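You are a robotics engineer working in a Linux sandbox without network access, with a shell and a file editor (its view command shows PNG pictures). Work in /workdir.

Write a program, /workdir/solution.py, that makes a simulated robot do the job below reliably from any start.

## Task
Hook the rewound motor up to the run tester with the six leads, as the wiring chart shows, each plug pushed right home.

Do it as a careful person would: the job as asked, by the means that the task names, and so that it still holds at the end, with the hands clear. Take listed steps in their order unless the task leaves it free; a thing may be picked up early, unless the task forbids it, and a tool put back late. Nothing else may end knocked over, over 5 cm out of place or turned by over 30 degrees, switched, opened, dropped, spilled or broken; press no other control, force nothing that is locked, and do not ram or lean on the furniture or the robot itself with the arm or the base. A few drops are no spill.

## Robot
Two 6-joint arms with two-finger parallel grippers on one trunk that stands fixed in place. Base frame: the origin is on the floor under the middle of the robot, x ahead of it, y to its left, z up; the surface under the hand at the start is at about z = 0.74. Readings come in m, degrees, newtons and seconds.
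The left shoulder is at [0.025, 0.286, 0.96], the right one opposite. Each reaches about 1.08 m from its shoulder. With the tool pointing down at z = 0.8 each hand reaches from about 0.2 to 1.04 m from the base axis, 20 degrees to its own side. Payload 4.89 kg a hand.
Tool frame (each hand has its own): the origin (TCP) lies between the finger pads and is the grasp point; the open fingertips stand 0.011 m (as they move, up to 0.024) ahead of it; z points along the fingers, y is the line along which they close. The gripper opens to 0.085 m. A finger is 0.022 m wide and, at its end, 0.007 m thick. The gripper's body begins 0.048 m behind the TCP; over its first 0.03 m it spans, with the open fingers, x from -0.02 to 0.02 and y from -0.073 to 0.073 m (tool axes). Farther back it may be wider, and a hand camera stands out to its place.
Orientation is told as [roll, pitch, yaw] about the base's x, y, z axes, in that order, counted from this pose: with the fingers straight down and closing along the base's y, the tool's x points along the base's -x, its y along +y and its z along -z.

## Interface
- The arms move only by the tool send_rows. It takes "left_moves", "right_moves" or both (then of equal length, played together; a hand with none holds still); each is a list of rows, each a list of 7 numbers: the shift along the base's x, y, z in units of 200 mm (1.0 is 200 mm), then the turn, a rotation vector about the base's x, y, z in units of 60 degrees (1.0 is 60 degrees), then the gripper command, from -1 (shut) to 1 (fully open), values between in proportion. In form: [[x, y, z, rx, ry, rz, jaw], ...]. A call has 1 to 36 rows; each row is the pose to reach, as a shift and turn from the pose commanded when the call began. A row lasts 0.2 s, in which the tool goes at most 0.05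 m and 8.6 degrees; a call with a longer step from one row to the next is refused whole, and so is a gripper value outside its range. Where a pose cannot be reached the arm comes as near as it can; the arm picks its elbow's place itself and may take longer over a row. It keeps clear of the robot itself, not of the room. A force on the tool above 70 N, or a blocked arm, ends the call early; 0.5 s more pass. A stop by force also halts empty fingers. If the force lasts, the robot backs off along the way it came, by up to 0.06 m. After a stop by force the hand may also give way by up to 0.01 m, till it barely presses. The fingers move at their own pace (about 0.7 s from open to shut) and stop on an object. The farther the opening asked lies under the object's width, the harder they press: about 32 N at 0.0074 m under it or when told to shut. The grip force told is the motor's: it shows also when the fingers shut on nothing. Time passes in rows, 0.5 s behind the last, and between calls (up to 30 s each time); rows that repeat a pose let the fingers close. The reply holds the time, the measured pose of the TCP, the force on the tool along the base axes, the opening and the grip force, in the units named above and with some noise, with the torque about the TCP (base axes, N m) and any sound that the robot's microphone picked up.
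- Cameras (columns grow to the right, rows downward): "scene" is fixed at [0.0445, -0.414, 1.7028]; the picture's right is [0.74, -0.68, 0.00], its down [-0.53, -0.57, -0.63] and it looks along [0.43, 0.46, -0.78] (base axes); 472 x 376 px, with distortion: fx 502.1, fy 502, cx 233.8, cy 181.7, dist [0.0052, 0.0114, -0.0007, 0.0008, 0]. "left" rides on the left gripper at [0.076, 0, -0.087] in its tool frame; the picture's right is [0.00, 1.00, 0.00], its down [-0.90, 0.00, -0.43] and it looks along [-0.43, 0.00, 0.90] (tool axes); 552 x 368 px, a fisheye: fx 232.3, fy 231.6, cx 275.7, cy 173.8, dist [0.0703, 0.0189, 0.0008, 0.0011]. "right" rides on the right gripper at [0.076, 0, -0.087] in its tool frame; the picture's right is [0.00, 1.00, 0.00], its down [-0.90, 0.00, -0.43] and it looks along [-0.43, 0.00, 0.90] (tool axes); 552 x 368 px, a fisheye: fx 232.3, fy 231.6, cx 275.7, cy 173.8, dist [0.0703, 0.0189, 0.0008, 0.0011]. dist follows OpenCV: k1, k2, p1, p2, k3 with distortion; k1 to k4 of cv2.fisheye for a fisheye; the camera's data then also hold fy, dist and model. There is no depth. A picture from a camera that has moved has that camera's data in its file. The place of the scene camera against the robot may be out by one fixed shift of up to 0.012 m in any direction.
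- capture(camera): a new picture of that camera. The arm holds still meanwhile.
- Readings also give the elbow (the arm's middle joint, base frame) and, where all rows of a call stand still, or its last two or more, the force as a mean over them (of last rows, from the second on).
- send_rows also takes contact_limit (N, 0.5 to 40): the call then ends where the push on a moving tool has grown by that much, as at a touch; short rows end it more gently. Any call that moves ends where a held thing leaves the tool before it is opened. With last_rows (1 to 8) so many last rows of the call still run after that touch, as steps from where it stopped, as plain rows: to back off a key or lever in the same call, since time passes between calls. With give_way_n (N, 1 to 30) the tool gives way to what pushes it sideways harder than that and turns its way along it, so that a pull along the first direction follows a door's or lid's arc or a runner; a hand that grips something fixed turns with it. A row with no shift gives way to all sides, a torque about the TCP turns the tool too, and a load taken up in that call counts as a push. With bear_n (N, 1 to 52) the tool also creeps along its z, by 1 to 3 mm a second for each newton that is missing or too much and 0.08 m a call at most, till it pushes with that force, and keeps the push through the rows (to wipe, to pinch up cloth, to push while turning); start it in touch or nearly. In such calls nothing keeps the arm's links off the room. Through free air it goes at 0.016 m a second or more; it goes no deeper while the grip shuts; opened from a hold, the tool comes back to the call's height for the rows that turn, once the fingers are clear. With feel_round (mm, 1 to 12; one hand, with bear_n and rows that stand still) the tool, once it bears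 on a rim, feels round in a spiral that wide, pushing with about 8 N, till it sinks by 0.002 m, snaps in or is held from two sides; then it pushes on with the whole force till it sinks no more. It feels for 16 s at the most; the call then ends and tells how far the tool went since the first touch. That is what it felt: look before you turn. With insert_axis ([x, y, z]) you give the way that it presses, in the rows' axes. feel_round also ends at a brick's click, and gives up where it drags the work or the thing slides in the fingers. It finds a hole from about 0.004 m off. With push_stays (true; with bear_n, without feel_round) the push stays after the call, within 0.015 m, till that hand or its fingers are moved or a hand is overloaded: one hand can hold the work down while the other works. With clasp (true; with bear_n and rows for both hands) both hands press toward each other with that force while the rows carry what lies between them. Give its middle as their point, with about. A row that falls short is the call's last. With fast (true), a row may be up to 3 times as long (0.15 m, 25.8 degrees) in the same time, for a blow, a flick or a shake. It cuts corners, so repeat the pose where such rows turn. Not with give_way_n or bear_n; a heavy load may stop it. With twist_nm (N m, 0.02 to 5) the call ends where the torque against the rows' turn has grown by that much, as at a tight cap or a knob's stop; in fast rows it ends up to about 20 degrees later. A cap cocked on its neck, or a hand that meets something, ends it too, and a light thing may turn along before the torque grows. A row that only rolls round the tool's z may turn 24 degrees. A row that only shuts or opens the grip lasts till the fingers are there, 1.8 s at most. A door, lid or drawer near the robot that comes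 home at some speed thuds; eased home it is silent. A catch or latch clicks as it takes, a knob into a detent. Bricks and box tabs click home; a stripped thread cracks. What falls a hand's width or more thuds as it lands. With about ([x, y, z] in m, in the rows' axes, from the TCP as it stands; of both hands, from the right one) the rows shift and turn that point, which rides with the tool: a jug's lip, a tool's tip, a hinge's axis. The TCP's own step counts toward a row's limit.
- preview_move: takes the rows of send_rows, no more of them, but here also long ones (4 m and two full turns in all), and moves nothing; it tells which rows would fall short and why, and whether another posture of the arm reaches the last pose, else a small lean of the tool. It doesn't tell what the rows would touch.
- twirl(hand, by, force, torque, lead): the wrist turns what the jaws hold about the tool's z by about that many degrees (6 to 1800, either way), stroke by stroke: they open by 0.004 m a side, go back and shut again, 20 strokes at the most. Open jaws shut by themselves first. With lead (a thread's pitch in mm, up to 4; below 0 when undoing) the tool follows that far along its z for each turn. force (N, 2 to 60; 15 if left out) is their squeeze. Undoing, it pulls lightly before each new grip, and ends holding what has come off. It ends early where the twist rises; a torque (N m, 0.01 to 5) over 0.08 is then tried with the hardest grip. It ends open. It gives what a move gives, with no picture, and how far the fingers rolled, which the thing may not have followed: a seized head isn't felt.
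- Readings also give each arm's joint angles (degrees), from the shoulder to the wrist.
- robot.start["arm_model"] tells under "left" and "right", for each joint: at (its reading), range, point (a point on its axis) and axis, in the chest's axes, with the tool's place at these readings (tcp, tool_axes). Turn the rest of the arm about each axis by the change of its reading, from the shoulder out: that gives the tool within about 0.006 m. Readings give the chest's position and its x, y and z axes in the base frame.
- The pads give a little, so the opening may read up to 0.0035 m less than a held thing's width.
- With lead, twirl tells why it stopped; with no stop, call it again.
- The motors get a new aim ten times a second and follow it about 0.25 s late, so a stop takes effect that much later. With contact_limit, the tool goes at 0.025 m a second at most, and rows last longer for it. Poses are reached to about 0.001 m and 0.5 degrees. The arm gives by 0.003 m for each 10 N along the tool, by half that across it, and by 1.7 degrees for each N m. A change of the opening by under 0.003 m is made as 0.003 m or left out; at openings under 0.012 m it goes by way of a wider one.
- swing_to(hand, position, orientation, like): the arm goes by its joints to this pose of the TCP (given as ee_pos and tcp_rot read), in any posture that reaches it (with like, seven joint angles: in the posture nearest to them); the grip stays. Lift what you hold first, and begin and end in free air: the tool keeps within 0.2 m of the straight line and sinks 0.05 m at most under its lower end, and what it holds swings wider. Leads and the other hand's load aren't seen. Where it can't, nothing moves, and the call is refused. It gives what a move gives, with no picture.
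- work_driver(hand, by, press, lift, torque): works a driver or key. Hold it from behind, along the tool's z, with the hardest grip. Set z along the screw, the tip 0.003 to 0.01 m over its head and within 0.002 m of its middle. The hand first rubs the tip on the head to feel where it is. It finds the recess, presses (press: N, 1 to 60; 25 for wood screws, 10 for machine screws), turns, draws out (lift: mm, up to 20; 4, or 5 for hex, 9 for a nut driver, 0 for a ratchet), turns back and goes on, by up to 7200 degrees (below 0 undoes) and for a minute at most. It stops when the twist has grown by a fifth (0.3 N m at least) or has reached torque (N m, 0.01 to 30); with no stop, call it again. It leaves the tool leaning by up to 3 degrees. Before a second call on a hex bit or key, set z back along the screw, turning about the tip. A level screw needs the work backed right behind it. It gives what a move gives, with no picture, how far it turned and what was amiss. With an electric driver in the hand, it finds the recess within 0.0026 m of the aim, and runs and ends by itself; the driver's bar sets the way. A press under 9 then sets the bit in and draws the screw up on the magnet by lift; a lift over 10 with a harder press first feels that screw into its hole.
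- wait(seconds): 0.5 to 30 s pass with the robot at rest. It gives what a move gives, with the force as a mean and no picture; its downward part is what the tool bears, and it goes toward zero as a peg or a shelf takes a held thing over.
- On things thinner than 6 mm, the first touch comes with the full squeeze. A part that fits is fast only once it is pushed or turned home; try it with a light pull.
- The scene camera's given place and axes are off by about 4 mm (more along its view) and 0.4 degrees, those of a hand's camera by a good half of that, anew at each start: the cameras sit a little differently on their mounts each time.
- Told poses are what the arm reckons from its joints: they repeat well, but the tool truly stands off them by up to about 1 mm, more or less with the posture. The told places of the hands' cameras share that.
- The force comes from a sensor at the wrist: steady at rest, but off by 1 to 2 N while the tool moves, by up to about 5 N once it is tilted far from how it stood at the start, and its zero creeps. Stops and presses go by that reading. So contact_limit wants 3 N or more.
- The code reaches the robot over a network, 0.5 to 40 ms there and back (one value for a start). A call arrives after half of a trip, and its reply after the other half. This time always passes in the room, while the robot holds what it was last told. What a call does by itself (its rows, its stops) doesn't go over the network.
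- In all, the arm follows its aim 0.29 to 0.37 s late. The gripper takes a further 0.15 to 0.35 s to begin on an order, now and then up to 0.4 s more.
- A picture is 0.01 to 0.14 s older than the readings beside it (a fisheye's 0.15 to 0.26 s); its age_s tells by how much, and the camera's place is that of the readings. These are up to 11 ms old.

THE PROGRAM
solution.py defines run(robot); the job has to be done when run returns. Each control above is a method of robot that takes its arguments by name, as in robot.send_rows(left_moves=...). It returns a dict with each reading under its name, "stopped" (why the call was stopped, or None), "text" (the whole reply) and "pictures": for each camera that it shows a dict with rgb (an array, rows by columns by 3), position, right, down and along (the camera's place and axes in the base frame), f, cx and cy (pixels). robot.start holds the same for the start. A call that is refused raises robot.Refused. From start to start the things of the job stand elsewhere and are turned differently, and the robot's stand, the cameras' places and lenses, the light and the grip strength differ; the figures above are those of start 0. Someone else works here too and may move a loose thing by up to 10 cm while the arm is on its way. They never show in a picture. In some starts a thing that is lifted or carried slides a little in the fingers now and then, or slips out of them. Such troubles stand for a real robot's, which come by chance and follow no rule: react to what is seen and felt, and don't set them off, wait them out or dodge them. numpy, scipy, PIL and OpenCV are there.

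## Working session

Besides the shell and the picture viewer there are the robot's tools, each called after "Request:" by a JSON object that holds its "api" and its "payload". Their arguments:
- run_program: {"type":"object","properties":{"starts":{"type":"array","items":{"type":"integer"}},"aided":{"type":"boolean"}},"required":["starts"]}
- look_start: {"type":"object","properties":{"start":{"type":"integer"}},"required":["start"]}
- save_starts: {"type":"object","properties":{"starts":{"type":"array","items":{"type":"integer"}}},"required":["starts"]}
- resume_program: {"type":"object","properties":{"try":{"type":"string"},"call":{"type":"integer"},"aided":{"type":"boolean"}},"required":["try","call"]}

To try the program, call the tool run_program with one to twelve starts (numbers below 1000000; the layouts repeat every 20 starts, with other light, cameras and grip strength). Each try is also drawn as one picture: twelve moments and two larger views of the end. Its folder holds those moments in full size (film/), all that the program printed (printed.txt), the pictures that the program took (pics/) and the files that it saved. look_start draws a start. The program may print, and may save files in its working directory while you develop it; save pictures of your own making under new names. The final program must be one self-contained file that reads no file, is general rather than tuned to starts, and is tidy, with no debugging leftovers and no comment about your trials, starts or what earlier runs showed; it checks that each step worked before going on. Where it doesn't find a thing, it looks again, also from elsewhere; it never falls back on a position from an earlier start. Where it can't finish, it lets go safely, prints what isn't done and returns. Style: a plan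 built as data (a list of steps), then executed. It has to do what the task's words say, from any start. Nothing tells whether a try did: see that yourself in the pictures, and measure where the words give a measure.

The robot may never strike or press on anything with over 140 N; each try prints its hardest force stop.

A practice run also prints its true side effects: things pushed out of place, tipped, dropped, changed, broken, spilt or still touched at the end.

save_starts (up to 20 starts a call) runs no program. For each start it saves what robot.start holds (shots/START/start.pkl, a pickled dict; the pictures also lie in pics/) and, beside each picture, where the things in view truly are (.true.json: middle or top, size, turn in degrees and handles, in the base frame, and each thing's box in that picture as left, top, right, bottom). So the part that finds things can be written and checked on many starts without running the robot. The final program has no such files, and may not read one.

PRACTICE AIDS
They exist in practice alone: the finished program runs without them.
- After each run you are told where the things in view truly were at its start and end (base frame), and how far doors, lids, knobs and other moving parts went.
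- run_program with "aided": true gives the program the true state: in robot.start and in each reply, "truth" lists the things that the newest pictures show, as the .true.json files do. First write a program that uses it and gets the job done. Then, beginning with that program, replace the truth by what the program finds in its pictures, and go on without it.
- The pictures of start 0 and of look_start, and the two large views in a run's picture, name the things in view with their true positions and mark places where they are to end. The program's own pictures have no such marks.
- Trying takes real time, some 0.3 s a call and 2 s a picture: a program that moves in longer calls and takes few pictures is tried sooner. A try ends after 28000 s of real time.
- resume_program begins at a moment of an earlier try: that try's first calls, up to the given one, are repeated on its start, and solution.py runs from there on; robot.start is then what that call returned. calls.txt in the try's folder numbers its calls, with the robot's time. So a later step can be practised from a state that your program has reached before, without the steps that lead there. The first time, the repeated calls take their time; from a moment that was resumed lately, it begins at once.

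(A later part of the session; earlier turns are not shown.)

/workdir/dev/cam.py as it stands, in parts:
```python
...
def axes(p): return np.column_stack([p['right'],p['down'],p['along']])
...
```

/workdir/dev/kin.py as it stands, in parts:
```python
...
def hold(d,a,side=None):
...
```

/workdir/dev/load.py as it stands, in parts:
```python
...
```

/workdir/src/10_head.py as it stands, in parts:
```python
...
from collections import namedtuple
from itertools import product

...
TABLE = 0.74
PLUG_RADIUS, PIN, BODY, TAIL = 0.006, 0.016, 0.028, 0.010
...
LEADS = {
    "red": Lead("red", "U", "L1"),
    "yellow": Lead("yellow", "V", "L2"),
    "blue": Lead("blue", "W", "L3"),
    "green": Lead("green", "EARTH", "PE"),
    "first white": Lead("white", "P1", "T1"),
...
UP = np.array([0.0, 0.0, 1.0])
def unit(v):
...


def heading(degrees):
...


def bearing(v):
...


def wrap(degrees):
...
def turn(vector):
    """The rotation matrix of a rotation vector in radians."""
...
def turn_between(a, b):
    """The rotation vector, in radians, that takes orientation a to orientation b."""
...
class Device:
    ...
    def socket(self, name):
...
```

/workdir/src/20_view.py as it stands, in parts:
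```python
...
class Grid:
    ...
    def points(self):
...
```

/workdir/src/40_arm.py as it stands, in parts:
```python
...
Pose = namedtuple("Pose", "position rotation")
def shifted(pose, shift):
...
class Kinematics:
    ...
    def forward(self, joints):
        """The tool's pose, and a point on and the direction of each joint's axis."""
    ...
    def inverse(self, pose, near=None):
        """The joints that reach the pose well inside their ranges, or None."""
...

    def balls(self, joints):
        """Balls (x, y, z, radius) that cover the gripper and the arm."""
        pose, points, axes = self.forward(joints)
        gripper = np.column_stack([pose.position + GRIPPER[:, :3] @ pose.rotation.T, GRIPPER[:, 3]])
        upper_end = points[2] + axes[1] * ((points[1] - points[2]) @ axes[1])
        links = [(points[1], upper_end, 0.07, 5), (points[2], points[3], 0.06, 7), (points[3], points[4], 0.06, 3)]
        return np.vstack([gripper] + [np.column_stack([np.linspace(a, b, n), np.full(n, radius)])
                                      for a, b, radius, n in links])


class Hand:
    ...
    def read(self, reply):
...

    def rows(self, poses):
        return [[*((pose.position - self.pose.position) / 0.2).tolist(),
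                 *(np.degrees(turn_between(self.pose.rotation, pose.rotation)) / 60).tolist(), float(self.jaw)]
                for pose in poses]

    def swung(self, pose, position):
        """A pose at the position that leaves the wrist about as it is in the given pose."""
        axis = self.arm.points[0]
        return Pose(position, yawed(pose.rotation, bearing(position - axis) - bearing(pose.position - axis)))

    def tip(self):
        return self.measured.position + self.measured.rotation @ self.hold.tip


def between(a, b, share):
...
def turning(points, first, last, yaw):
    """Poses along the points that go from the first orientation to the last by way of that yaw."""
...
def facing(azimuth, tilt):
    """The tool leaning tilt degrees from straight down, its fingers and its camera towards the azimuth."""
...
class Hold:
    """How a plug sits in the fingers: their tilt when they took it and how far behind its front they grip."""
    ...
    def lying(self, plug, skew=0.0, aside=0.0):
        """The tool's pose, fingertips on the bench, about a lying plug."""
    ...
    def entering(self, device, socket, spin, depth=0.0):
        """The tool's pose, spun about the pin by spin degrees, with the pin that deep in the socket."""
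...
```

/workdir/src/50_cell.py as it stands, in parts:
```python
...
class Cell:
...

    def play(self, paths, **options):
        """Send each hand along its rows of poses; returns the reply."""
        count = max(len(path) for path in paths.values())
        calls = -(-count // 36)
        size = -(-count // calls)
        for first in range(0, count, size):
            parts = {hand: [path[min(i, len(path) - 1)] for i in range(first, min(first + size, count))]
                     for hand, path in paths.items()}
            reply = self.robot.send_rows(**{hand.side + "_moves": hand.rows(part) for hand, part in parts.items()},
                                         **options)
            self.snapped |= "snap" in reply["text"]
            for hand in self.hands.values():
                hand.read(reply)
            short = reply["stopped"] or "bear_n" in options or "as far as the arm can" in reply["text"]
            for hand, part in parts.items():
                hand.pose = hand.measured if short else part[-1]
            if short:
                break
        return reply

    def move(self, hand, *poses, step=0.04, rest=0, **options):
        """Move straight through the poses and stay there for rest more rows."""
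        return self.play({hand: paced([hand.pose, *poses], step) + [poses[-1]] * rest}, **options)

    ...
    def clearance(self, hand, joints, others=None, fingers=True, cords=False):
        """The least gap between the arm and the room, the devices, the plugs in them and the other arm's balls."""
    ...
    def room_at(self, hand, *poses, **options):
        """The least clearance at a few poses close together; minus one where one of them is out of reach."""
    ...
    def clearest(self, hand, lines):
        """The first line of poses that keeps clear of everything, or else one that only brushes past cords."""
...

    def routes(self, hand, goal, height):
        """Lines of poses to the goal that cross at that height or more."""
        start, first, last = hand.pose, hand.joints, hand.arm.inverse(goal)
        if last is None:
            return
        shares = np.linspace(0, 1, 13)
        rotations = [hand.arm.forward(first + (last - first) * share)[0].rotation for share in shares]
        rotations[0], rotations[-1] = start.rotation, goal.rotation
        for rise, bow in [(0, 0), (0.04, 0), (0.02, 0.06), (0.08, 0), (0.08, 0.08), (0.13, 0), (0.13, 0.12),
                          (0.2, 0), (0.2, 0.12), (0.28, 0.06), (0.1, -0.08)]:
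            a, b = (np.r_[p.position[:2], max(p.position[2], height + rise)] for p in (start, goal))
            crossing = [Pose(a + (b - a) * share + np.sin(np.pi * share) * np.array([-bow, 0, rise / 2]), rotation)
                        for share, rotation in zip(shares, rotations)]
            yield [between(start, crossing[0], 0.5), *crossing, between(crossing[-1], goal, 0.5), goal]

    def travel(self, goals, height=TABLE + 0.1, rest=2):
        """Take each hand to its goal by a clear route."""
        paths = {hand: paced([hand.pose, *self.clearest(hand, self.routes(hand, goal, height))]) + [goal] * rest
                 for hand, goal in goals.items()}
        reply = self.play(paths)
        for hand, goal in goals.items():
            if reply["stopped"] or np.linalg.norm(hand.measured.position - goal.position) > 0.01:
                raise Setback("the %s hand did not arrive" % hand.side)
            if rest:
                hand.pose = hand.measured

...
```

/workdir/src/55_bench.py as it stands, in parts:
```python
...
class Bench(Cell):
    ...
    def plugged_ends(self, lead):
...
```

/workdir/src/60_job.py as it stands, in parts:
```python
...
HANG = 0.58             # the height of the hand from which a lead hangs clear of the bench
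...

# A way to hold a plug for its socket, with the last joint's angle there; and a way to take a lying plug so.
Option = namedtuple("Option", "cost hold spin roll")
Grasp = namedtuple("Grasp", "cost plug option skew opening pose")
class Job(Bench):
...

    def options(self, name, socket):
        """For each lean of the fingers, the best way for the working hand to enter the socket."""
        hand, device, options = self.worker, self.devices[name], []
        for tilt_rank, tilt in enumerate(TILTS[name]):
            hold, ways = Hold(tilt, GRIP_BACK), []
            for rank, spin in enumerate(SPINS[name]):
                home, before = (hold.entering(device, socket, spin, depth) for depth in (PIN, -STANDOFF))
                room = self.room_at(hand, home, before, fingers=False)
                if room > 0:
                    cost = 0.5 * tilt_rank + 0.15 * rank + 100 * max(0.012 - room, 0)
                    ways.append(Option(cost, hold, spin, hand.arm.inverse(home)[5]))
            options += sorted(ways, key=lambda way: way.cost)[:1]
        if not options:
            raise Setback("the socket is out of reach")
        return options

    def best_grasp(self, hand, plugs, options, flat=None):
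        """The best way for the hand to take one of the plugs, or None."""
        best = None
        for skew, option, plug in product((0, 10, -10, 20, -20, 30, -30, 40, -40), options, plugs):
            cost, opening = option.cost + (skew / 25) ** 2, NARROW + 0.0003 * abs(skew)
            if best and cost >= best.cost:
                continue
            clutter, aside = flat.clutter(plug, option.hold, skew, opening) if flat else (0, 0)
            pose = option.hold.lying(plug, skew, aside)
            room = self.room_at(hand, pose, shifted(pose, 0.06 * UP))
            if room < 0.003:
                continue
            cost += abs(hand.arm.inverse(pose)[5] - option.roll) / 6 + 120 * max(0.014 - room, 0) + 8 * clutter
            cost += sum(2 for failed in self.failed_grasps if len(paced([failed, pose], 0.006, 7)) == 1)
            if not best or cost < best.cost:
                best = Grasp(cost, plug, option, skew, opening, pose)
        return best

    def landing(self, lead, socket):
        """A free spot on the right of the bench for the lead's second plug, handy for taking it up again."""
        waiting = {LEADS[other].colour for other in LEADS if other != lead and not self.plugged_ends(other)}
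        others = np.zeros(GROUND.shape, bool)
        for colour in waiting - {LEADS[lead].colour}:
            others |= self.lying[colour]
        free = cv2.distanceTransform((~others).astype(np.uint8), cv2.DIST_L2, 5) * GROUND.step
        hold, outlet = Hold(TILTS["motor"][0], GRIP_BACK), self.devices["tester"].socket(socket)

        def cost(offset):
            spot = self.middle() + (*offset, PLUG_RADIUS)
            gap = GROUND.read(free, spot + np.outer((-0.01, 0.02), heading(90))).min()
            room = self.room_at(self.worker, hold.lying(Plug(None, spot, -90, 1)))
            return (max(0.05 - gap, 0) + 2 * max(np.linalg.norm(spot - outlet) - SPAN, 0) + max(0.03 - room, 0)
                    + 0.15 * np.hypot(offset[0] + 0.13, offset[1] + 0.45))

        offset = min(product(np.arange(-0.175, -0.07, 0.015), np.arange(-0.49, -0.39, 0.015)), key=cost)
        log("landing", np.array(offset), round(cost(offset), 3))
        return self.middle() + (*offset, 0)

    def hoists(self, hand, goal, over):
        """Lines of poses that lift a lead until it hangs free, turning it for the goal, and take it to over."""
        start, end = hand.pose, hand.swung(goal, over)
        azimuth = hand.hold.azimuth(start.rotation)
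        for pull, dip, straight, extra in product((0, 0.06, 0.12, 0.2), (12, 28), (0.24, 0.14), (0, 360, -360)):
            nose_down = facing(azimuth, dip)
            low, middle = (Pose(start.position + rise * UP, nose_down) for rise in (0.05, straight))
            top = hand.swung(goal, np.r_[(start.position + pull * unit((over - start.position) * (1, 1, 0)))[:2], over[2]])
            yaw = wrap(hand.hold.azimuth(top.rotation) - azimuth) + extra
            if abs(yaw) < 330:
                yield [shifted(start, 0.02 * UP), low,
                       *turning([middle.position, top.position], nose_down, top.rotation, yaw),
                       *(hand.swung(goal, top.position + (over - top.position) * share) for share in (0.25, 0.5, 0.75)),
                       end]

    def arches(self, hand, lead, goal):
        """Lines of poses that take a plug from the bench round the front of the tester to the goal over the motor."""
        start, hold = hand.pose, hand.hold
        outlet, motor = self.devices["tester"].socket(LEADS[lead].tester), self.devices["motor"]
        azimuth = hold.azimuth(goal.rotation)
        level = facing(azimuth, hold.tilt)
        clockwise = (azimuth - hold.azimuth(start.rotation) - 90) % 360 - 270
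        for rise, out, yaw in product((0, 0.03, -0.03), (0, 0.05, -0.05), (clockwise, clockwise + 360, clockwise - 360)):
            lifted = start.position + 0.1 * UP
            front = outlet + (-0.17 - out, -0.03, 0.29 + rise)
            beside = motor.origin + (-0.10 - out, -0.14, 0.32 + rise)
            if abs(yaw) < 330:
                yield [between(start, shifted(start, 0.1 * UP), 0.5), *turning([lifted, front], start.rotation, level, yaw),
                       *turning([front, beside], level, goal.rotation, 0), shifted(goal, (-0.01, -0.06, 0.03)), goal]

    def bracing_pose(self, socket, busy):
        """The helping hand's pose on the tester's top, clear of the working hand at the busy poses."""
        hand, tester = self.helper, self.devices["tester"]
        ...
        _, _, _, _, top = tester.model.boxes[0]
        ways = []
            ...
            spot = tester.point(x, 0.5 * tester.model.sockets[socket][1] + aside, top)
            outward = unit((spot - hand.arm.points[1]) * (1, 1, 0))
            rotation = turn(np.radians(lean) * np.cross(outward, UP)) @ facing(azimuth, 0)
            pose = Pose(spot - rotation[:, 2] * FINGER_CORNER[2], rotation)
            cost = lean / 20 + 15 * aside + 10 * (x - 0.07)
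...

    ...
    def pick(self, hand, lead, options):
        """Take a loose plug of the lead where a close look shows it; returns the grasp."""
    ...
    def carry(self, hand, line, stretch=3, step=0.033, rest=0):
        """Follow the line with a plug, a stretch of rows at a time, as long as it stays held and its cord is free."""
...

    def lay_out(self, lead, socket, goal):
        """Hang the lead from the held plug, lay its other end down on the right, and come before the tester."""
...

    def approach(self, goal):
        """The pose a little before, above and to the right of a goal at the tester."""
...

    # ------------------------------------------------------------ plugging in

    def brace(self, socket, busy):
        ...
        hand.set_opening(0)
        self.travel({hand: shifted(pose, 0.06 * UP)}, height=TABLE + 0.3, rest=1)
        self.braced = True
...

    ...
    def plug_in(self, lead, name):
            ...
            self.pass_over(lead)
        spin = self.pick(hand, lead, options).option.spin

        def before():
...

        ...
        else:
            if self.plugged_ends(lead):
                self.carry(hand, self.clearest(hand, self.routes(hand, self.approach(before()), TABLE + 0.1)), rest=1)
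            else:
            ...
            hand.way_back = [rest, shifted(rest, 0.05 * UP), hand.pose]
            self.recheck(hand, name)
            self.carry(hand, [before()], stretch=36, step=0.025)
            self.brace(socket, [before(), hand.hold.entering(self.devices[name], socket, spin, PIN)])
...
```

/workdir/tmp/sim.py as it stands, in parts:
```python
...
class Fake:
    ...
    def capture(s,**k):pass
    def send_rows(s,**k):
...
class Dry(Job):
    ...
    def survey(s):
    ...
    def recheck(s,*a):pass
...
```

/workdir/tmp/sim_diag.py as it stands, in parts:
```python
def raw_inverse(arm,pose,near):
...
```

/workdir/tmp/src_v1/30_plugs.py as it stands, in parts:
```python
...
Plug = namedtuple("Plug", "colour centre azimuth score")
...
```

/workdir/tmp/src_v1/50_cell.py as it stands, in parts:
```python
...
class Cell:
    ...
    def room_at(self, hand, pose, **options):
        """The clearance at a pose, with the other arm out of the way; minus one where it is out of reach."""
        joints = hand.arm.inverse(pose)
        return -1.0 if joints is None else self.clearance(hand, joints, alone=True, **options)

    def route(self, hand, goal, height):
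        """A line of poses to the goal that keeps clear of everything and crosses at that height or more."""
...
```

```bash
cd /workdir; python - <<'E'
p='/workdir/src/50_cell.py';s=open(p).read()
a=s.index('    def play(');b=s.index('    def move(')
s=s[:a]+'''    def play(self, paths, **options):
        """Send each hand along its rows of poses, in as many calls as that takes; returns the last reply."""
        count, first = max(len(path) for path in paths.values()), 0
        while first < count:
            parts = {hand: [path[min(i, len(path) - 1)] for i in range(first, min(first + 36, count))]
                     for hand, path in paths.items()}
            rows = {hand: hand.rows(part) for hand, part in parts.items()}
            size = min(len(hand_rows) for hand_rows in rows.values())
            reply = self.robot.send_rows(**{hand.side + "_moves": rows[hand][:size] for hand in rows}, **options)
            self.snapped |= "snap" in reply["text"]
            for hand in self.hands.values():
                hand.read(reply)
            short = reply["stopped"] or "bear_n" in options or "as far as the arm can" in reply["text"]
            for hand, part in parts.items():
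                hand.pose = hand.measured if short else part[size - 1]
            first = count if short else first + size
        return reply

'''+s[b:]
a=s.index('    def routes(');b=s.index('    def travel(')
s=s[:a]+'''    def routes(self, hand, goal, height):
        """Lines of poses to the goal that cross at that height or more, drawn in where the arm is stretched."""
        start, first, last = hand.pose, hand.joints, hand.arm.inverse(goal)
        if last is None:
            return
        shares = np.linspace(0, 1, 13)
        rotations = [hand.arm.forward(first + (last - first) * share)[0].rotation for share in shares]
        rotations[0], rotations[-1] = start.rotation, goal.rotation
        for slant, (rise, bow) in product((0, 0.7), ((0, 0), (0.04, 0), (0.02, 0.06), (0.08, 0), (0.08, 0.08), (0.13, 0),
                                                     (0.13, 0.12), (0.2, 0), (0.2, 0.12), (0.28, 0.06), (0.1, -0.08))):
            a, b = (p + max(height + rise - p[2], 0) * (UP - slant * hand.outward(p))
                    for p in (start.position, goal.position))
            crossing = [Pose(a + (b - a) * share + np.sin(np.pi * share) * np.array([-bow, 0, rise / 2]), rotation)
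                        for share, rotation in zip(shares, rotations)]
            yield [between(start, crossing[0], 0.5), *crossing, between(crossing[-1], goal, 0.5), goal]

'''+s[b:]
open(p,'w').write(s)
p='/workdir/src/40_arm.py';s=open(p).read()
a=s.index('    def rows(');b=s.index('    def tip(')
s=s[:a]+'''    def rows(self, poses):
        """The rows of one call along the poses; they end short of half a turn."""
        rows = [[*((pose.position - self.pose.position) / 0.2).tolist(),
                 *(np.degrees(turn_between(self.pose.rotation, pose.rotation)) / 60).tolist(), float(self.jaw)]
                for pose in poses]
        return list(takewhile(lambda row: np.linalg.norm(row[3:6]) < 2.8, rows))

    def outward(self, position):
        """The level direction from the shoulder to the position."""
        return unit((position - self.arm.points[0]) * (1, 1, 0))

'''+s[b:]
open(p,'w').write(s)
p='/workdir/src/10_head.py';s=open(p).read()
s=s.replace("from itertools import product","from itertools import product, takewhile");open(p,'w').write(s)
p='/workdir/src/60_job.py';s=open(p).read()
a=s.index('    def hoists(');b=s.index('    def arches(')
s=s[:a]+'''    def aloft(self, position, roll):
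        """A pose for carrying a plug level, with the wrist turned well to the side of its stop that roll lies on."""
        hand = self.worker
        return Pose(position, facing(bearing(hand.outward(position)) + 28 * np.sign(roll), hand.hold.tilt))

    def hoists(self, over, roll):
        """Lines of poses that tip crossing cords off the pin, lift the lead till it hangs free and take it to over."""
        hand = self.worker
        start, azimuth = hand.pose, hand.hold.azimuth(hand.pose.rotation)
        for (dip, out), pull, straight, extra in product(((12, 0), (12, 0.03), (28, 0.03), (hand.hold.tilt, 0.02)),
                                                         (0, 0.06, 0.12, 0.2), (0.24, 0.14), (0, 360, -360)):
            nose_down = facing(azimuth, dip)
            low, middle = (start.position + (-out, 0, rise) for rise in (0.05, straight))
            top = self.aloft(np.r_[(low + pull * unit((over - low) * (1, 1, 0)))[:2], over[2]], roll)
            yaw = wrap(hand.hold.azimuth(top.rotation) - azimuth) + extra
            if abs(yaw) < 340:
                yield [shifted(start, 0.02 * UP), Pose(low, nose_down),
                       *turning([middle, top.position], nose_down, top.rotation, yaw),
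                       *(self.aloft(top.position + (over - top.position) * share, roll) for share in (0.25, 0.5, 0.75, 1))]

    def descents(self, way, roll, goal):
        """Lines of poses that set the hanging plug down and draw its cord out along the way to the goal."""
        hand = self.worker
        down, drawn = (self.aloft(hand.pose.position + shift, roll) for shift in (-0.06 * UP, 0.06 * way - 0.09 * UP))
        for turned, bow in product((1, 0), (0, 0.04)):
            line = []
            for share in np.linspace(0, 1, 9):
                position = drawn.position + (goal.position - drawn.position) * share + np.sin(np.pi * share) * bow * heading(0)
                line.append(between(self.aloft(position, roll), Pose(position, goal.rotation), share ** (3 - 2 * turned)))
            yield [down, *line]

'''+s[b:]
s=s.replace('''            outward = unit((spot - hand.arm.points[1]) * (1, 1, 0))
            rotation = turn(np.radians(lean) * np.cross(outward, UP)) @ facing(azimuth, 0)
''','''            rotation = turn(np.radians(lean) * np.cross(hand.outward(spot), UP)) @ facing(azimuth, 0)
''')
a=s.index('    def lay_out(');b=s.index('    # ------------------------------------------------------------ plugging in')
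s=s[:a]+'''    def lay_out(self, lead, roll, goal):
        """Hang the lead from the held plug, lay its other end down on the right, and go on to the goal."""
        hand, spot = self.worker, self.landing(lead)
        way = unit((goal.position - spot) * (1, 1, 0))
        line = self.clearest(hand, self.hoists(spot - 0.04 * way + HANG * UP, roll))
        self.loose[lead] = []
        self.carry(hand, line[:-4])
        self.carry(hand, line[-4:], stretch=36, step=0.025, rest=6)
        self.robot.capture(camera="scene")
        self.carry(hand, self.clearest(hand, self.descents(way, roll, goal)), stretch=36, step=0.03, rest=1)
        self.loose[lead] = [Plug(LEADS[lead].colour, spot + PLUG_RADIUS * UP, -90, 0.76)]

    def resting_pose(self, roll):
        """Where the plug held before the tester could be put down."""
        hand = self.worker
        poses = (hand.hold.lying(Plug(None, hand.tip() + (-out, -0.03, 0), side * np.sign(roll), 1))
                 for out in (0.04, 0.01) for side in (60, 90, 30))
        return max(poses, key=lambda pose: min(self.room_at(hand, pose, shifted(pose, 0.06 * UP)), 0.02))

'''+s[b:]
s=s.replace('def landing(self, lead, socket):','def landing(self, lead):').replace('self.devices["tester"].socket(socket)\n\n        def cost','self.devices["tester"].socket(LEADS[lead].tester)\n\n        def cost')
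s=s.replace("height=TABLE + 0.3, rest=1)","height=TABLE + 0.26, rest=1)")
s=s.replace('''        spin = self.pick(hand, lead, options).option.spin
''','''        _, _, spin, roll = self.pick(hand, lead, options).option
''')
a=s.index('            if self.plugged_ends(lead):\n                self.carry');b=s.index('            self.recheck(hand, name)\n            self.carry(hand, [before()]')
s=s[:a]+'''            approach = shifted(before(), self.devices[name].axes @ (-0.06, -0.03, 0.07))
            if self.plugged_ends(lead):
                self.carry(hand, self.clearest(hand, self.routes(hand, approach, TABLE + 0.1)), rest=1)
            else:
                self.lay_out(lead, roll, approach)
            rest = self.resting_pose(roll)
            hand.way_back = [rest, shifted(rest, 0.05 * UP), hand.pose]
'''+s[b:]
s=s.replace('''                room = self.room_at(hand, home, before, fingers=False)
''','''                room = self.room_at(hand, home, before, self.approach(device, before), fingers=False)
''')
s=s.replace('''            approach = shifted(before(), self.devices[name].axes @ (-0.06, -0.03, 0.07))
''','''            approach = self.approach(self.devices[name], before())
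''')
s=s.replace('''    def options(self''','''    def approach(self, device, before):
        """The pose from which the hand comes to the pose before a socket: higher, and nearer, and to the right."""
        return shifted(before, APPROACH[device.name])

    def options(self''')
s=s.replace("shifted(goal, (-0.01, -0.06, 0.03)), goal]","self.approach(motor, goal), goal]")
s=s.replace('''
# A way to hold a plug''','''APPROACH = {"tester": (-0.06, -0.03, 0.07), "motor": (-0.01, -0.06, 0.03)}

# A way to hold a plug''')
s=s.replace('''            cost += abs(hand.arm.inverse(pose)[5] - option.roll) / 6 + 120 * max(0.014 - room, 0) + 8 * clutter
''','''            joints = hand.arm.inverse(pose)
            cost += abs(joints[5] - option.roll) / 6 + 3 * max(0.75 - joints[2], 0)
            cost += 120 * max(0.014 - room, 0) + 8 * clutter
''')
open(p,'w').write(s)
E
cat > tmp/all.sh <<'E'
cd /workdir; (python tmp/sim.py 0 1 2 3 4 5 6 7 8 9 > tmp/o1.txt 2>&1 &  python tmp/sim.py 10 11 12 13 14 15 16 17 18 19 > tmp/o2.txt 2>&1; wait); cat tmp/o1.txt tmp/o2.txt | sed "s/'_clearest', 'clearest'//; s/there is no clear way/NCW/; s/array//g"
E
N=2 sh tmp/all.sh
```

```text
0 sim 571 s, cpu 9 s 
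   UNREACH right ('red', 'tester') carry lay_out [ 0.4008 -0.3852  1.2353] [ -16.  -44.  122.  122.   98. -172.] 
   UNREACH right ('yellow', 'tester') carry lay_out [ 0.3969 -0.3639  1.32  ] [  -4.  -41.  110.  114.   97. -172.]
1 sim 687 s, cpu 7 s
2 sim 658 s, cpu 6 s 
      from [ -25.  -24.  103.  123.  102. -167.] 4 lines: IK 6/10 [-0.17 -0.22  0.27] (([   3,  -19,  149,  174,   93, -174]), 0.0) 
   SETBACK ('red', 'tester') NCW for the right hand in ['plug_in', 'lay_out', ]
3 sim 689 s, cpu 6 s
4 sim 681 s, cpu 9 s
5 sim 622 s, cpu 6 s 
      from [ -26.  -27.  105.  121.  102. -168.] 4 lines: IK 7/10 [-0.13 -0.27  0.23] (([  -4,  -10,  152,  187,   91, -173]), 0.0) 
   SETBACK ('first white', 'tester') NCW for the right hand in ['plug_in', 'lay_out', ]
6 sim 651 s, cpu 7 s 
   UNREACH right ('second white', 'tester') move plug_in [ 0.5259 -0.2374  0.8407] [ 22.  44. 135. 230. 128. 172.] 
      from [ 22.  44. 135. 230. 128. 172.] 22 lines: IK 0/16 [-0.13 -0.19  0.12] (([ 24,  38, 137, 225, 130, 173]), 0.0)
7 sim 663 s, cpu 6 s 
   UNREACH right ('first white', 'tester') carry lay_out [ 0.3902 -0.3303  1.32  ] [   2.  -41.  110.  114.   97. -172.] 
   UNREACH right ('first white', 'tester') carry lay_out [ 0.3902 -0.3303  1.2913] [   2.  -41.  110.  114.   97. -172.]
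8 sim 690 s, cpu 6 s
9 sim 333 s, cpu 16 s 
      from [ -20.  -41.  110.  114.   97. -172.] 4 lines: IK 1/10 [-0.13 -0.43  0.49] (([ -11,  -46,  125,  124,   97, -173]), 0.0) 
   SETBACK ('red', 'tester') NCW for the right hand in ['plug_in', 'lay_out', ]
10 sim 693 s, cpu 7 s
11 sim 692 s, cpu 7 s
12 sim 687 s, cpu 6 s
13 sim 687 s, cpu 6 s
14 sim 473 s, cpu 6 s 
      from [ -27.  -39.  109.  115.   98. -171.] 4 lines: IK 1/10 [-0.13 -0.43  0.49] (([ -19,  -45,  125,  124,   97, -173]), 0.0) 
   SETBACK ('red', 'tester') NCW for the right hand in ['plug_in', 'lay_out', ]
15 sim 595 s, cpu 6 s 
      from [ -19.  -21.  101.  124.  103. -167.] 4 lines: IK 8/10 [-0.14 -0.25  0.18] (([   2,    8,  148,  201,   88, -173]), 0.0) 
   SETBACK ('first white', 'tester') NCW for the right hand in ['plug_in', 'lay_out', ]
16 sim 623 s, cpu 6 s 
      from [ -25.  -33.  107.  119.  100. -169.] 4 lines: IK 6/10 [-0.12 -0.29  0.27] (([   1,  -22,  150,  173,   97, -173]), 0.0) 
   SETBACK ('first white', 'tester') NCW for the right hand in ['plug_in', 'lay_out', ]
17 sim 678 s, cpu 7 s
18 sim 607 s, cpu 8 s 
      from [ 48.  72.  40. 119.  56. 104.] 64 lines: IK 11/19 [-0.23  0.39  0.48] (([ 58,  50,  20, 104,  88, 178]), 0.0) 
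   SETBACK ('second white', 'tester') NCW for the right hand in ['plug_in', 'lay_out', ]
19 sim 607 s, cpu 10 s 
      from [42. 74. 28. 80. 62. 49.] 64 lines: IK 12/19 [-0.16  0.36  0.51] (([ 50,  34,  42, 107,  88, 176]), 0.0) 
   SETBACK ('second white', 'tester') NCW for the right hand in ['plug_in', 'lay_out', ]
```

```bash
cd /workdir; cat > tmp/k1.py <<'E'
__name__='x'
exec(open('/workdir/tmp/sim.py').read())
r=Fake(0);j=Dry(r);h=j.worker;print(h.arm.points.round(3),h.arm.axes.round(2))
for p in ([.4,-.385,1.3],[.4,-.2,.9],[.6,-.2,.9]):
  p=np.array(p)
  for o in (-90,-60,-45,-28,-10,0,10,28,45,60,90):
    print(p,o,raw_inverse(h.arm,Pose(p,facing(bearing(h.outward(p))+o,45)),h.arm.home)[0])
E
python tmp/k1.py
```

```text
[[ 0.06  -0.42   0.96 ]
 [ 0.065 -0.282  0.96 ]
 [ 0.051 -0.413  1.385]
 [ 0.434 -0.428  1.303]
 [ 0.439 -0.302  1.303]
 [ 0.539 -0.306  1.203]] [[ 0.    0.    1.  ]
 [ 0.04  1.    0.  ]
 [ 0.04  1.    0.  ]
 [-0.04 -1.    0.  ]
 [-1.    0.04  0.  ]
 [-0.   -0.   -1.  ]]
[ 0.4   -0.385  1.3  ] -90 [ 12 -16  89  67 135 -81]
[ 0.4   -0.385  1.3  ] -60 [   9  -29  104  100  129 -126]
[ 0.4   -0.385  1.3  ] -45 [   2  -35  110  111  118 -148]
[ 0.4   -0.385  1.3  ] -28 [ -12  -42  113  116   97 -173]
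[ 0.4   -0.385  1.3  ] -10 [ -34  -48  114  106   69 -202]
[ 0.4   -0.385  1.3  ] 0 [-46 -50 112  94  56 138]
[ 0.4   -0.385  1.3  ] 10 [-53 -49 108  79  49 118]
[ 0.4   -0.385  1.3  ] 28 [-57 -42 102  59  45  88]
[ 0.4   -0.385  1.3  ] 45 [-55 -33  95  47  47  68]
[ 0.4   -0.385  1.3  ] 60 [-51 -25  90  40  51  54]
[ 0.4   -0.385  1.3  ] 90 [-41 -11  78  31  61  33]
[ 0.4 -0.2  0.9] -90 [ 38   9 131 135 135 -83]
[ 0.4 -0.2  0.9] -60 [  35    8  145  178  129 -126]
[ 0.4 -0.2  0.9] -45 [  30    9  151  196  118 -147]
[ 0.4 -0.2  0.9] -28 [ 20   8 157 209 101 191]
[ 0.4 -0.2  0.9] -10 [  6   5 162 210  78 168]
[ 0.4 -0.2  0.9] 0 [ -2   1 163 203  66 154]
[ 0.4 -0.2  0.9] 10 [ -8  -4 163 191  56 139]
[ 0.4 -0.2  0.9] 28 [-15 -11 158 161  47 110]
[ 0.4 -0.2  0.9] 45 [-16 -10 150 136  45  85]
[ 0.4 -0.2  0.9] 60 [-14  -6 142 120  48  66]
[ 0.4 -0.2  0.9] 90 [ -8   5 126  98  58  39]
[ 0.6 -0.2  0.9] -90 [ 26  28 103 128 135 -85]
[ 0.6 -0.2  0.9] -60 [  24   25  119  169  128 -127]
[ 0.6 -0.2  0.9] -45 [  21   24  125  185  119 -146]
[ 0.6 -0.2  0.9] -28 [  15   23  130  196  105 -165]
[ 0.6 -0.2  0.9] -10 [  7  21 133 200  87 177]
[ 0.6 -0.2  0.9] 0 [  3  21 134 198  77 166]
[ 0.6 -0.2  0.9] 10 [ -1  20 134 194  67 155]
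[ 0.6 -0.2  0.9] 28 [ -6  19 131 179  54 133]
[ 0.6 -0.2  0.9] 45 [ -9  18 126 158  47 109]
[ 0.6 -0.2  0.9] 60 [ -9  19 119 136  45  88]
[ 0.6 -0.2  0.9] 90 [ -7  26 100 100  52  52]
```

```bash
cd /workdir; python - <<'E'
p='/workdir/src/40_arm.py';s=open(p).read()
a=s.index('    def outward(');b=s.index('    def tip(')
s=s[:a]+s[b:]
s=s.replace('''    def balls(self, joints):''','''    def outward(self, position):
        """The level direction in which the arm points when its wrist is at the position."""
        offset = (self.tool.position - self.points[0]) @ self.axes[1] * np.sign(self.axes[1][1])
        reach = (position - self.points[0])[:2]
        return heading(bearing(reach) - np.degrees(np.arcsin(offset / max(np.linalg.norm(reach), 0.2))))

    def balls(self, joints):''')
open(p,'w').write(s)
for p in ('/workdir/src/50_cell.py','/workdir/src/60_job.py'):
    s=open(p).read().replace('hand.outward(','hand.arm.outward(').replace('+ 28 * np.sign(roll)','+ 22 * np.sign(roll)');open(p,'w').write(s)
s=open(p).read()
s=s.replace('''            low, middle = (start.position + (-out, 0, rise) for rise in (0.05, straight))
            top = self.aloft(np.r_[(low + pull * unit((over - low) * (1, 1, 0)))[:2], over[2]], roll)
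''','''            low = start.position + (-out, 0, 0.05)
            inwards = pull * unit((over - low) * (1, 1, 0))
            middle, top = low + straight * UP + inwards / 3, self.aloft(np.r_[low[:2], over[2]] + inwards, roll)
''').replace('(0, 0.06, 0.12, 0.2), (0.24, 0.14)','(0, 0.06, 0.12, 0.2, 0.3), (0.19, 0.08)')
open(p,'w').write(s)
E
N=2 sh tmp/all.sh
```

```text
0 sim 493 s, cpu 7 s 
   UNREACH right ('first white', 'tester') move plug_in [ 0.4213 -0.1352  0.8407] [ 39.  44. 141. 236. 128. 171.] 
      from [ 39.  44. 141. 236. 128. 171.] 22 lines: IK 0/16 [-0.11 -0.19  0.12] (([ 41,  38, 143, 231, 129, 173]), 0.0)
1 sim 686 s, cpu 8 s
2 sim 412 s, cpu 5 s 
   UNREACH right ('green', 'tester') move plug_in [ 0.5107 -0.2157  0.8586] [ 12.  29. 144. 218.  97. 172.] 
      from [ 12.  29. 144. 218.  97. 172.] 22 lines: IK 0/16 [-0.11 -0.16  0.13] (([ 12,  24, 146, 215,  97, 173]), 0.0)
3 sim 687 s, cpu 6 s
4 sim 680 s, cpu 9 s
5 sim 648 s, cpu 6 s 
   UNREACH right ('second white', 'tester') move plug_in [ 0.4846 -0.2357  0.8407] [ 24.  44. 141. 236. 128. 171.] 
      from [ 24.  44. 141. 236. 128. 171.] 22 lines: IK 0/16 [-0.12 -0.19  0.12] (([ 26,  38, 143, 231, 129, 173]), 0.0)
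6 sim 650 s, cpu 7 s 
   UNREACH right ('second white', 'tester') move plug_in [ 0.5259 -0.2374  0.8407] [ 22.  44. 135. 230. 128. 172.] 
      from [ 22.  44. 135. 230. 128. 172.] 22 lines: IK 0/16 [-0.13 -0.19  0.12] (([ 24,  38, 137, 225, 130, 173]), 0.0)
7 sim 686 s, cpu 6 s
8 sim 688 s, cpu 6 s
9 sim 573 s, cpu 8 s 
   SETBACK ('green', 'tester') no plug of the lead can be taken in ['plug_in', 'pass_over', 'pick'] 
   SETBACK ('green', 'motor') no plug of the lead can be taken in ['plug_in', 'pass_over', 'pick']
10 sim 692 s, cpu 7 s
11 sim 689 s, cpu 7 s
12 sim 686 s, cpu 6 s
13 sim 683 s, cpu 6 s
14 sim 539 s, cpu 5 s 
   SETBACK ('green', 'tester') the socket is out of reach in ['plug_in', 'options'] 
   UNREACH right ('first white', 'tester') carry lay_out [ 0.3816 -0.3437  1.32  ] [-66. -61. 107.  57.  36. 104.]
15 sim 616 s, cpu 7 s 
   UNREACH right ('second white', 'tester') move plug_in [ 0.5507 -0.1954  0.8435] [ 27.  40. 127. 207. 135. 171.] 
      from [ 27.  40. 127. 207. 135. 171.] 22 lines: IK 0/16 [-0.11 -0.18  0.12] (([ 29,  36, 128, 202, 136, 173]), 0.0)
16 sim 646 s, cpu 6 s 
   UNREACH right ('second white', 'tester') move plug_in [ 0.4389 -0.1982  0.8349] [ 36.  47. 140. 232. 141. 171.] 
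      from [ 36.  47. 140. 232. 141. 171.] 22 lines: IK 0/16 [-0.13 -0.18  0.12] (([ 38,  40, 142, 226, 143, 174]), 0.0)
17 sim 675 s, cpu 7 s
18 sim 604 s, cpu 9 s 
      from [ 48.  72.  40. 119.  56. 104.] 80 lines: IK 11/19 [-0.22  0.34  0.47] (([ 56,  42,  33, 104,  90, 179]), 0.0) 
   SETBACK ('second white', 'tester') NCW for the right hand in ['plug_in', 'lay_out', ]
19 sim 657 s, cpu 8 s
```

```bash
cd /workdir; cat > tmp/k1.py <<'E'
__name__='x'
exec(open('/workdir/tmp/sim.py').read())
for n in (14,0,2):
  r=Fake(n);j=Dry(r);j.n=n;j.survey();h=j.worker;d=j.devices['tester']
  for so in d.model.sockets:
    if so in('PE','T2','L1'):
     for tilt in (45,55,35):
      H=Hold(tilt,.02);o=[]
      for sp in range(-60,61,10):
        home,bef=H.entering(d,so,sp,PIN),H.entering(d,so,sp,-.045)
        qs=[raw_inverse(h.arm,p,h.arm.home)[0] for p in(home,bef,j.approach(d,bef),shifted(home,-.07*home.rotation[:,2]))]
        m=min(175-abs(wrap(q[5])) for q in qs);same=len({np.sign(wrap(q[5])) for q in qs})==1
        q=np.radians(qs[0]);c=j.clearance(h,q,fingers=False)
        o.append('%s%2d/%2d/%3d'%('+' if wrap(qs[0][5])>0 else '-',m if same else -9,min(164-q[2] for q in qs),c*1000))
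      print(n,so,tilt,*o)
    j.plugged.add(('tester',so))
r=Fake(9);j=Dry(r);j.n=9;j.survey();print(j.loose['green'],j.middle(),j.devices['motor'].pose,j.devices['tester'].pose)
E
python tmp/k1.py
```

```text
14 L1 45 - 2/34/ 20 - 3/31/ 30 - 5/28/ 33 - 7/25/ 33 - 9/21/ 31 -12/17/ 34 -14/14/ 33 -17/10/ 30 -21/ 6/ 31 -23/ 3/ 35 -26/ 0/ 31 -31/-1/ 20 -37/ 1/ -2
14 L1 55 +-9/29/  2 +-9/27/ 26 +-9/24/ 40 --2/22/ 34 - 3/19/ 44 - 8/16/ 39 -12/13/ 39 -17/10/ 36 -23/ 7/ 39 -28/ 5/ 38 -34/ 3/ 20 -40/ 3/ -2 -48/ 5/-28
14 L1 35 -23/42/ 21 -18/38/ 22 -16/34/ 26 -15/30/ 19 -14/25/ 21 -15/21/ 22 -15/17/ 29 -16/12/ 21 -17/ 8/ 24 -17/ 4/ 26 -17/ 0/ 21 -18/-2/  2 -21/-2/ -8
14 PE 45 +-9/19/  0 +-9/16/  2 +-9/14/  1 +-9/11/  8 --4/ 7/ 11 --1/ 4/ 19 - 2/ 0/ 23 - 1/-4/ 30 --1/-9/ 28 --5/-16/ 31 --9/-16/ 30 --9/-16/ 27 --9/-16/ 13
14 PE 55 +15/18/-11 + 8/15/  3 + 2/12/  4 +-2/ 8/  7 +-9/ 5/  7 --4/ 2/ 15 - 1/-2/ 24 - 4/-6/ 25 - 5/-9/ 31 - 4/-12/ 36 --5/-11/ 23 --9/-6/  4 --9/-5/-22
14 PE 35 - 0/24/ -8 - 0/21/ -4 - 0/18/  2 - 1/15/  8 - 1/12/ 11 - 1/ 8/ 18 - 2/ 5/ 25 --1/ 1/ 23 --5/-3/ 24 --9/-6/ 25 --9/-8/ 22 --9/-8/  5 --9/-25/  8
14 T2 45 +11/12/  0 + 6/ 9/ -2 + 3/ 6/ -2 + 1/ 2/  4 + 0/-1/ 13 +-1/-5/ 19 +-2/-9/ 23 +-4/-13/ 26 --9/-14/ 35 --9/-22/ 33 --9/-25/ 33 --9/-26/ 33 --9/-27/ 21
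14 T2 55 +30/12/-20 +21/ 8/  3 +14/ 4/  2 + 9/ 0/  6 + 5/-4/  8 + 1/-8/ 15 +-2/-17/ 17 --9/-16/ 26 --9/-4/ 30 --9/-32/ 35 --9/-32/ 31 --9/-30/ 17 --9/-25/ -8
14 T2 35 +-9/15/-10 +-9/12/ -3 +-9/10/ -2 +-9/ 7/  9 +-9/ 4/ 13 +-3/ 1/ 22 +-2/-1/ 20 +-1/-4/ 21 +-1/-5/ 25 + 0/-4/ 21 + 2/-3/ 22 + 5/-1/ 24 +10/ 1/ 23
0 L1 45 --1/40/ 11 - 2/37/ 16 - 4/34/ 23 - 6/31/ 31 - 9/27/ 35 -12/24/ 27 -15/20/ 31 -18/16/ 27 -22/13/ 34 -25/10/ 32 -29/ 8/ 30 -34/ 7/ 23 -42/ 8/ -4
0 L1 55 +-9/35/  1 +-9/33/ 27 +-9/30/ 38 --3/28/ 39 - 2/25/ 41 - 7/22/ 41 -12/19/ 43 -18/16/ 39 -23/13/ 39 -29/11/ 41 -35/10/ 21 -42/10/  0 -51/11/-27
0 L1 35 -20/48/ -6 -17/44/ -6 -15/40/  8 -14/36/ 23 -14/32/ 19 -15/27/ 23 -16/23/ 26 -17/19/ 20 -18/15/ 23 -19/11/ 20 -21/ 8/ 22 -24/ 7/  7 -29/ 7/-10
0 PE 45 +-9/25/ -2 +-9/23/ -1 +-9/20/  0 +-9/17/  5 --3/14/ 13 - 0/11/ 16 - 3/ 7/ 22 - 6/ 4/ 30 - 7/ 0/ 34 - 8/-3/ 28 - 8/-5/ 28 - 7/-6/ 25 - 7/-6/  3
0 PE 55 +17/24/-13 + 9/21/  1 + 3/18/  5 +-3/15/  5 +-9/12/  8 --3/ 8/ 14 - 3/ 5/ 18 - 8/ 2/ 23 -12/ 0/ 29 -15/-2/ 36 -19/-3/ 24 -24/-2/  2 -29/ 0/-25
0 PE 35 --1/30/-12 - 0/28/ -2 - 0/25/  4 - 1/22/  5 - 2/18/ 14 - 3/15/ 16 - 4/11/ 22 - 4/ 8/ 19 - 2/ 4/ 20 - 0/ 1/ 28 --3/-1/ 18 --9/-3/  6 --9/-4/ 14
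0 T2 45 +11/19/  0 + 6/15/ -4 + 2/12/  1 + 0/ 9/  6 +-2/ 6/  9 +-4/ 3/ 14 --9/ 0/ 22 --9/-4/ 25 --9/-6/ 29 --9/-9/ 31 --9/-11/ 34 --9/-11/ 34 --9/-23/ 18
0 T2 55 +30/18/-17 +21/14/  0 +13/10/  1 + 8/ 7/  6 + 3/ 3/ 11 +-1/ 0/ 16 --9/-3/ 21 --9/-6/ 26 --9/-9/ 32 --9/-12/ 32 --9/-15/ 30 --9/-16/  6 --9/-16/-16
0 T2 35 +-9/21/ -9 +-9/19/ -4 +-9/17/  3 +-9/14/  9 +-9/11/ 11 +-9/ 8/ 18 --9/ 5/ 19 --9/ 3/ 27 --9/ 1/ 24 --9/-1/ 28 --9/-2/ 26 --9/-1/ 20 --9/ 1/ 23
2 L1 45 + 6/31/ 21 + 1/28/ 32 +-3/25/ 33 +-9/22/ 32 +-9/20/ 30 --2/16/ 33 - 2/14/ 30 - 4/11/ 30 - 7/ 8/ 34 - 9/ 6/ 28 -12/ 5/ 31 -15/ 5/ 24 -20/ 6/  3
2 L1 55 +26/30/-16 +17/26/  7 + 9/23/ 32 + 3/20/ 40 +-2/17/ 42 --5/14/ 40 - 1/11/ 41 - 6/ 9/ 39 -11/ 7/ 41 -16/ 6/ 37 -21/ 5/ 22 -28/ 6/  0 -37/ 8/-22
2 L1 35 +-9/35/ 10 +-9/32/ 18 --4/30/ 19 --3/27/ 27 --1/24/ 26 - 0/21/ 28 - 2/18/ 22 - 2/15/ 21 - 2/12/ 22 - 2/10/ 22 - 1/ 8/ 25 - 1/ 7/  2 - 0/ 7/-13
2 PE 45 +25/22/ -5 +17/19/ -2 +12/16/  0 + 8/13/  4 + 5/10/  8 + 2/ 8/ 13 + 0/ 6/ 20 +-3/ 4/ 24 --9/ 3/ 31 --9/ 2/ 32 --9/ 1/ 29 --9/ 1/ 22 --9/ 2/ 18
2 PE 55 +39/21/-25 +29/17/  0 +21/13/  4 +14/10/  4 + 9/ 7/  8 + 4/ 5/ 17 +-1/ 2/ 19 --9/ 1/ 28 --9/-1/ 28 --9/-2/ 35 --9/-2/ 30 --9/-1/ 10 --5/-1/-17
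2 PE 35 + 7/25/-11 + 4/22/ -8 + 2/20/ -1 + 1/17/  2 + 0/15/  7 + 0/13/ 20 + 0/11/ 23 +-1/10/ 24 +-2/ 9/ 26 +-3/ 8/ 24 +-3/ 8/ 21 +-4/ 9/ 10 +-4/11/  8
2 T2 45 +35/18/  0 +27/14/ -3 +21/11/  0 +17/ 8/  3 +14/ 6/  9 +11/ 4/ 17 + 8/ 3/ 22 + 5/ 3/ 26 + 3/ 3/ 29 + 1/ 4/ 31 +-2/ 5/ 29 +-4/ 7/ 32 --9/ 9/ 19
2 T2 55 +45/15/-23 +36/11/  1 +28/ 8/  2 +22/ 5/  5 +17/ 2/ 12 +12/ 0/ 13 + 7/-1/ 19 + 2/-2/ 25 +-3/-2/ 29 --9/-2/ 37 --9/-2/ 36 --9/-1/ 20 --9/ 1/ -3
2 T2 35 +21/21/-10 +15/17/ -6 +12/15/  3 +10/13/  5 +10/11/ 13 + 9/10/ 11 + 8/10/ 21 + 8/10/ 25 + 8/10/ 25 + 8/11/ 22 + 9/13/ 26 +11/15/ 21 +15/18/ 24
[Plug(colour='green', centre=array([0.4684, 0.0022, 0.746 ]), azimuth=np.float64(-120.75), score=0.9682717338490687), Plug(colour='green', centre=array([0.4344, 0.0224, 0.746 ]), azimuth=np.float64(-120.0), score=0.9654533504036166)] [0.5274 0.0468 0.74  ] [0.5501 0.1751 7.375 ] [ 0.5046 -0.0815  2.536 ]
```

```bash
cd /workdir; cat > tmp/k1.py <<'E'
__name__='x'
exec(open('/workdir/tmp/sim.py').read())
for n in (14,0,2,9,13,7,5):
  r=Fake(n);j=Dry(r);j.n=n;j.survey();h=j.worker;d=j.devices['tester'];row=[]
  for so in d.model.sockets:
    o=[]
    for tilt in (45,55,35,50,40,28):
      H=Hold(tilt,.02)
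      for sp in range(-50,61,10):
        home,bef=H.entering(d,so,sp,PIN),H.entering(d,so,sp,-.03)
        qs=[raw_inverse(h.arm,p,h.arm.home)[0] for p in(home,bef,shifted(bef,[-.01,-.0,.07]))]
        m=min(175-abs(wrap(q[5])) for q in qs);same=len({np.sign(wrap(q[5])) for q in qs})==1
        q=np.radians(qs[0]);c=j.clearance(h,q,fingers=False);e=min(164-q[2] for q in qs)
        if same:o.append((min(m,e,c*1000/1.5),'%s t%d s%d %s%d/%d/%d'%(so,tilt,sp,'+' if wrap(qs[0][5])>0 else '-',m,e,c*1000)))
    row.append(max(o)[1]);j.plugged.add(('tester',so))
  print(n,' | '.join(row))
E
python tmp/k1.py
```

```text
14 L1 t50 s10 -18/19/40 | L2 t55 s10 -14/14/24 | L3 t55 s10 -10/10/24 | PE t55 s10 -6/6/25 | T1 t28 s60 +10/8/17 | T2 t28 s60 +21/11/19
0 L1 t55 s20 -23/23/39 | L2 t50 s20 -19/19/29 | L3 t55 s20 -17/15/31 | PE t55 s20 -13/11/29 | T1 t55 s20 -9/8/31 | T2 t28 s60 +7/14/21
2 L1 t55 s30 -19/18/37 | L2 t55 s40 -21/15/23 | L3 t50 s50 -17/15/23 | PE t55 s40 -10/13/30 | T1 t28 s50 +13/25/22 | T2 t35 s60 +15/24/24
9 L1 t50 s10 -29/31/40 | L2 t55 s20 -31/24/35 | L3 t45 s10 -23/22/28 | PE t40 s10 -19/19/25 | T1 t40 s10 -15/14/24 | T2 t40 s10 -10/10/30
13 L1 t45 s40 -49/31/22 | L2 t50 s40 -48/27/35 | L3 t55 s30 -41/25/34 | PE t55 s20 -33/22/32 | T1 t35 s10 -25/22/29 | T2 t35 s10 -21/17/28
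7 L1 t55 s30 -37/25/39 | L2 t45 s20 -28/22/32 | L3 t50 s10 -21/20/30 | PE t45 s10 -18/17/27 | T1 t40 s10 -13/14/24 | T2 t28 s-20 -9/26/14
5 L1 t50 s40 -37/23/35 | L2 t50 s20 -23/23/31 | L3 t55 s20 -20/19/30 | PE t55 s20 -17/15/33 | T1 t55 s20 -13/12/30 | T2 t55 s20 -9/8/27
```

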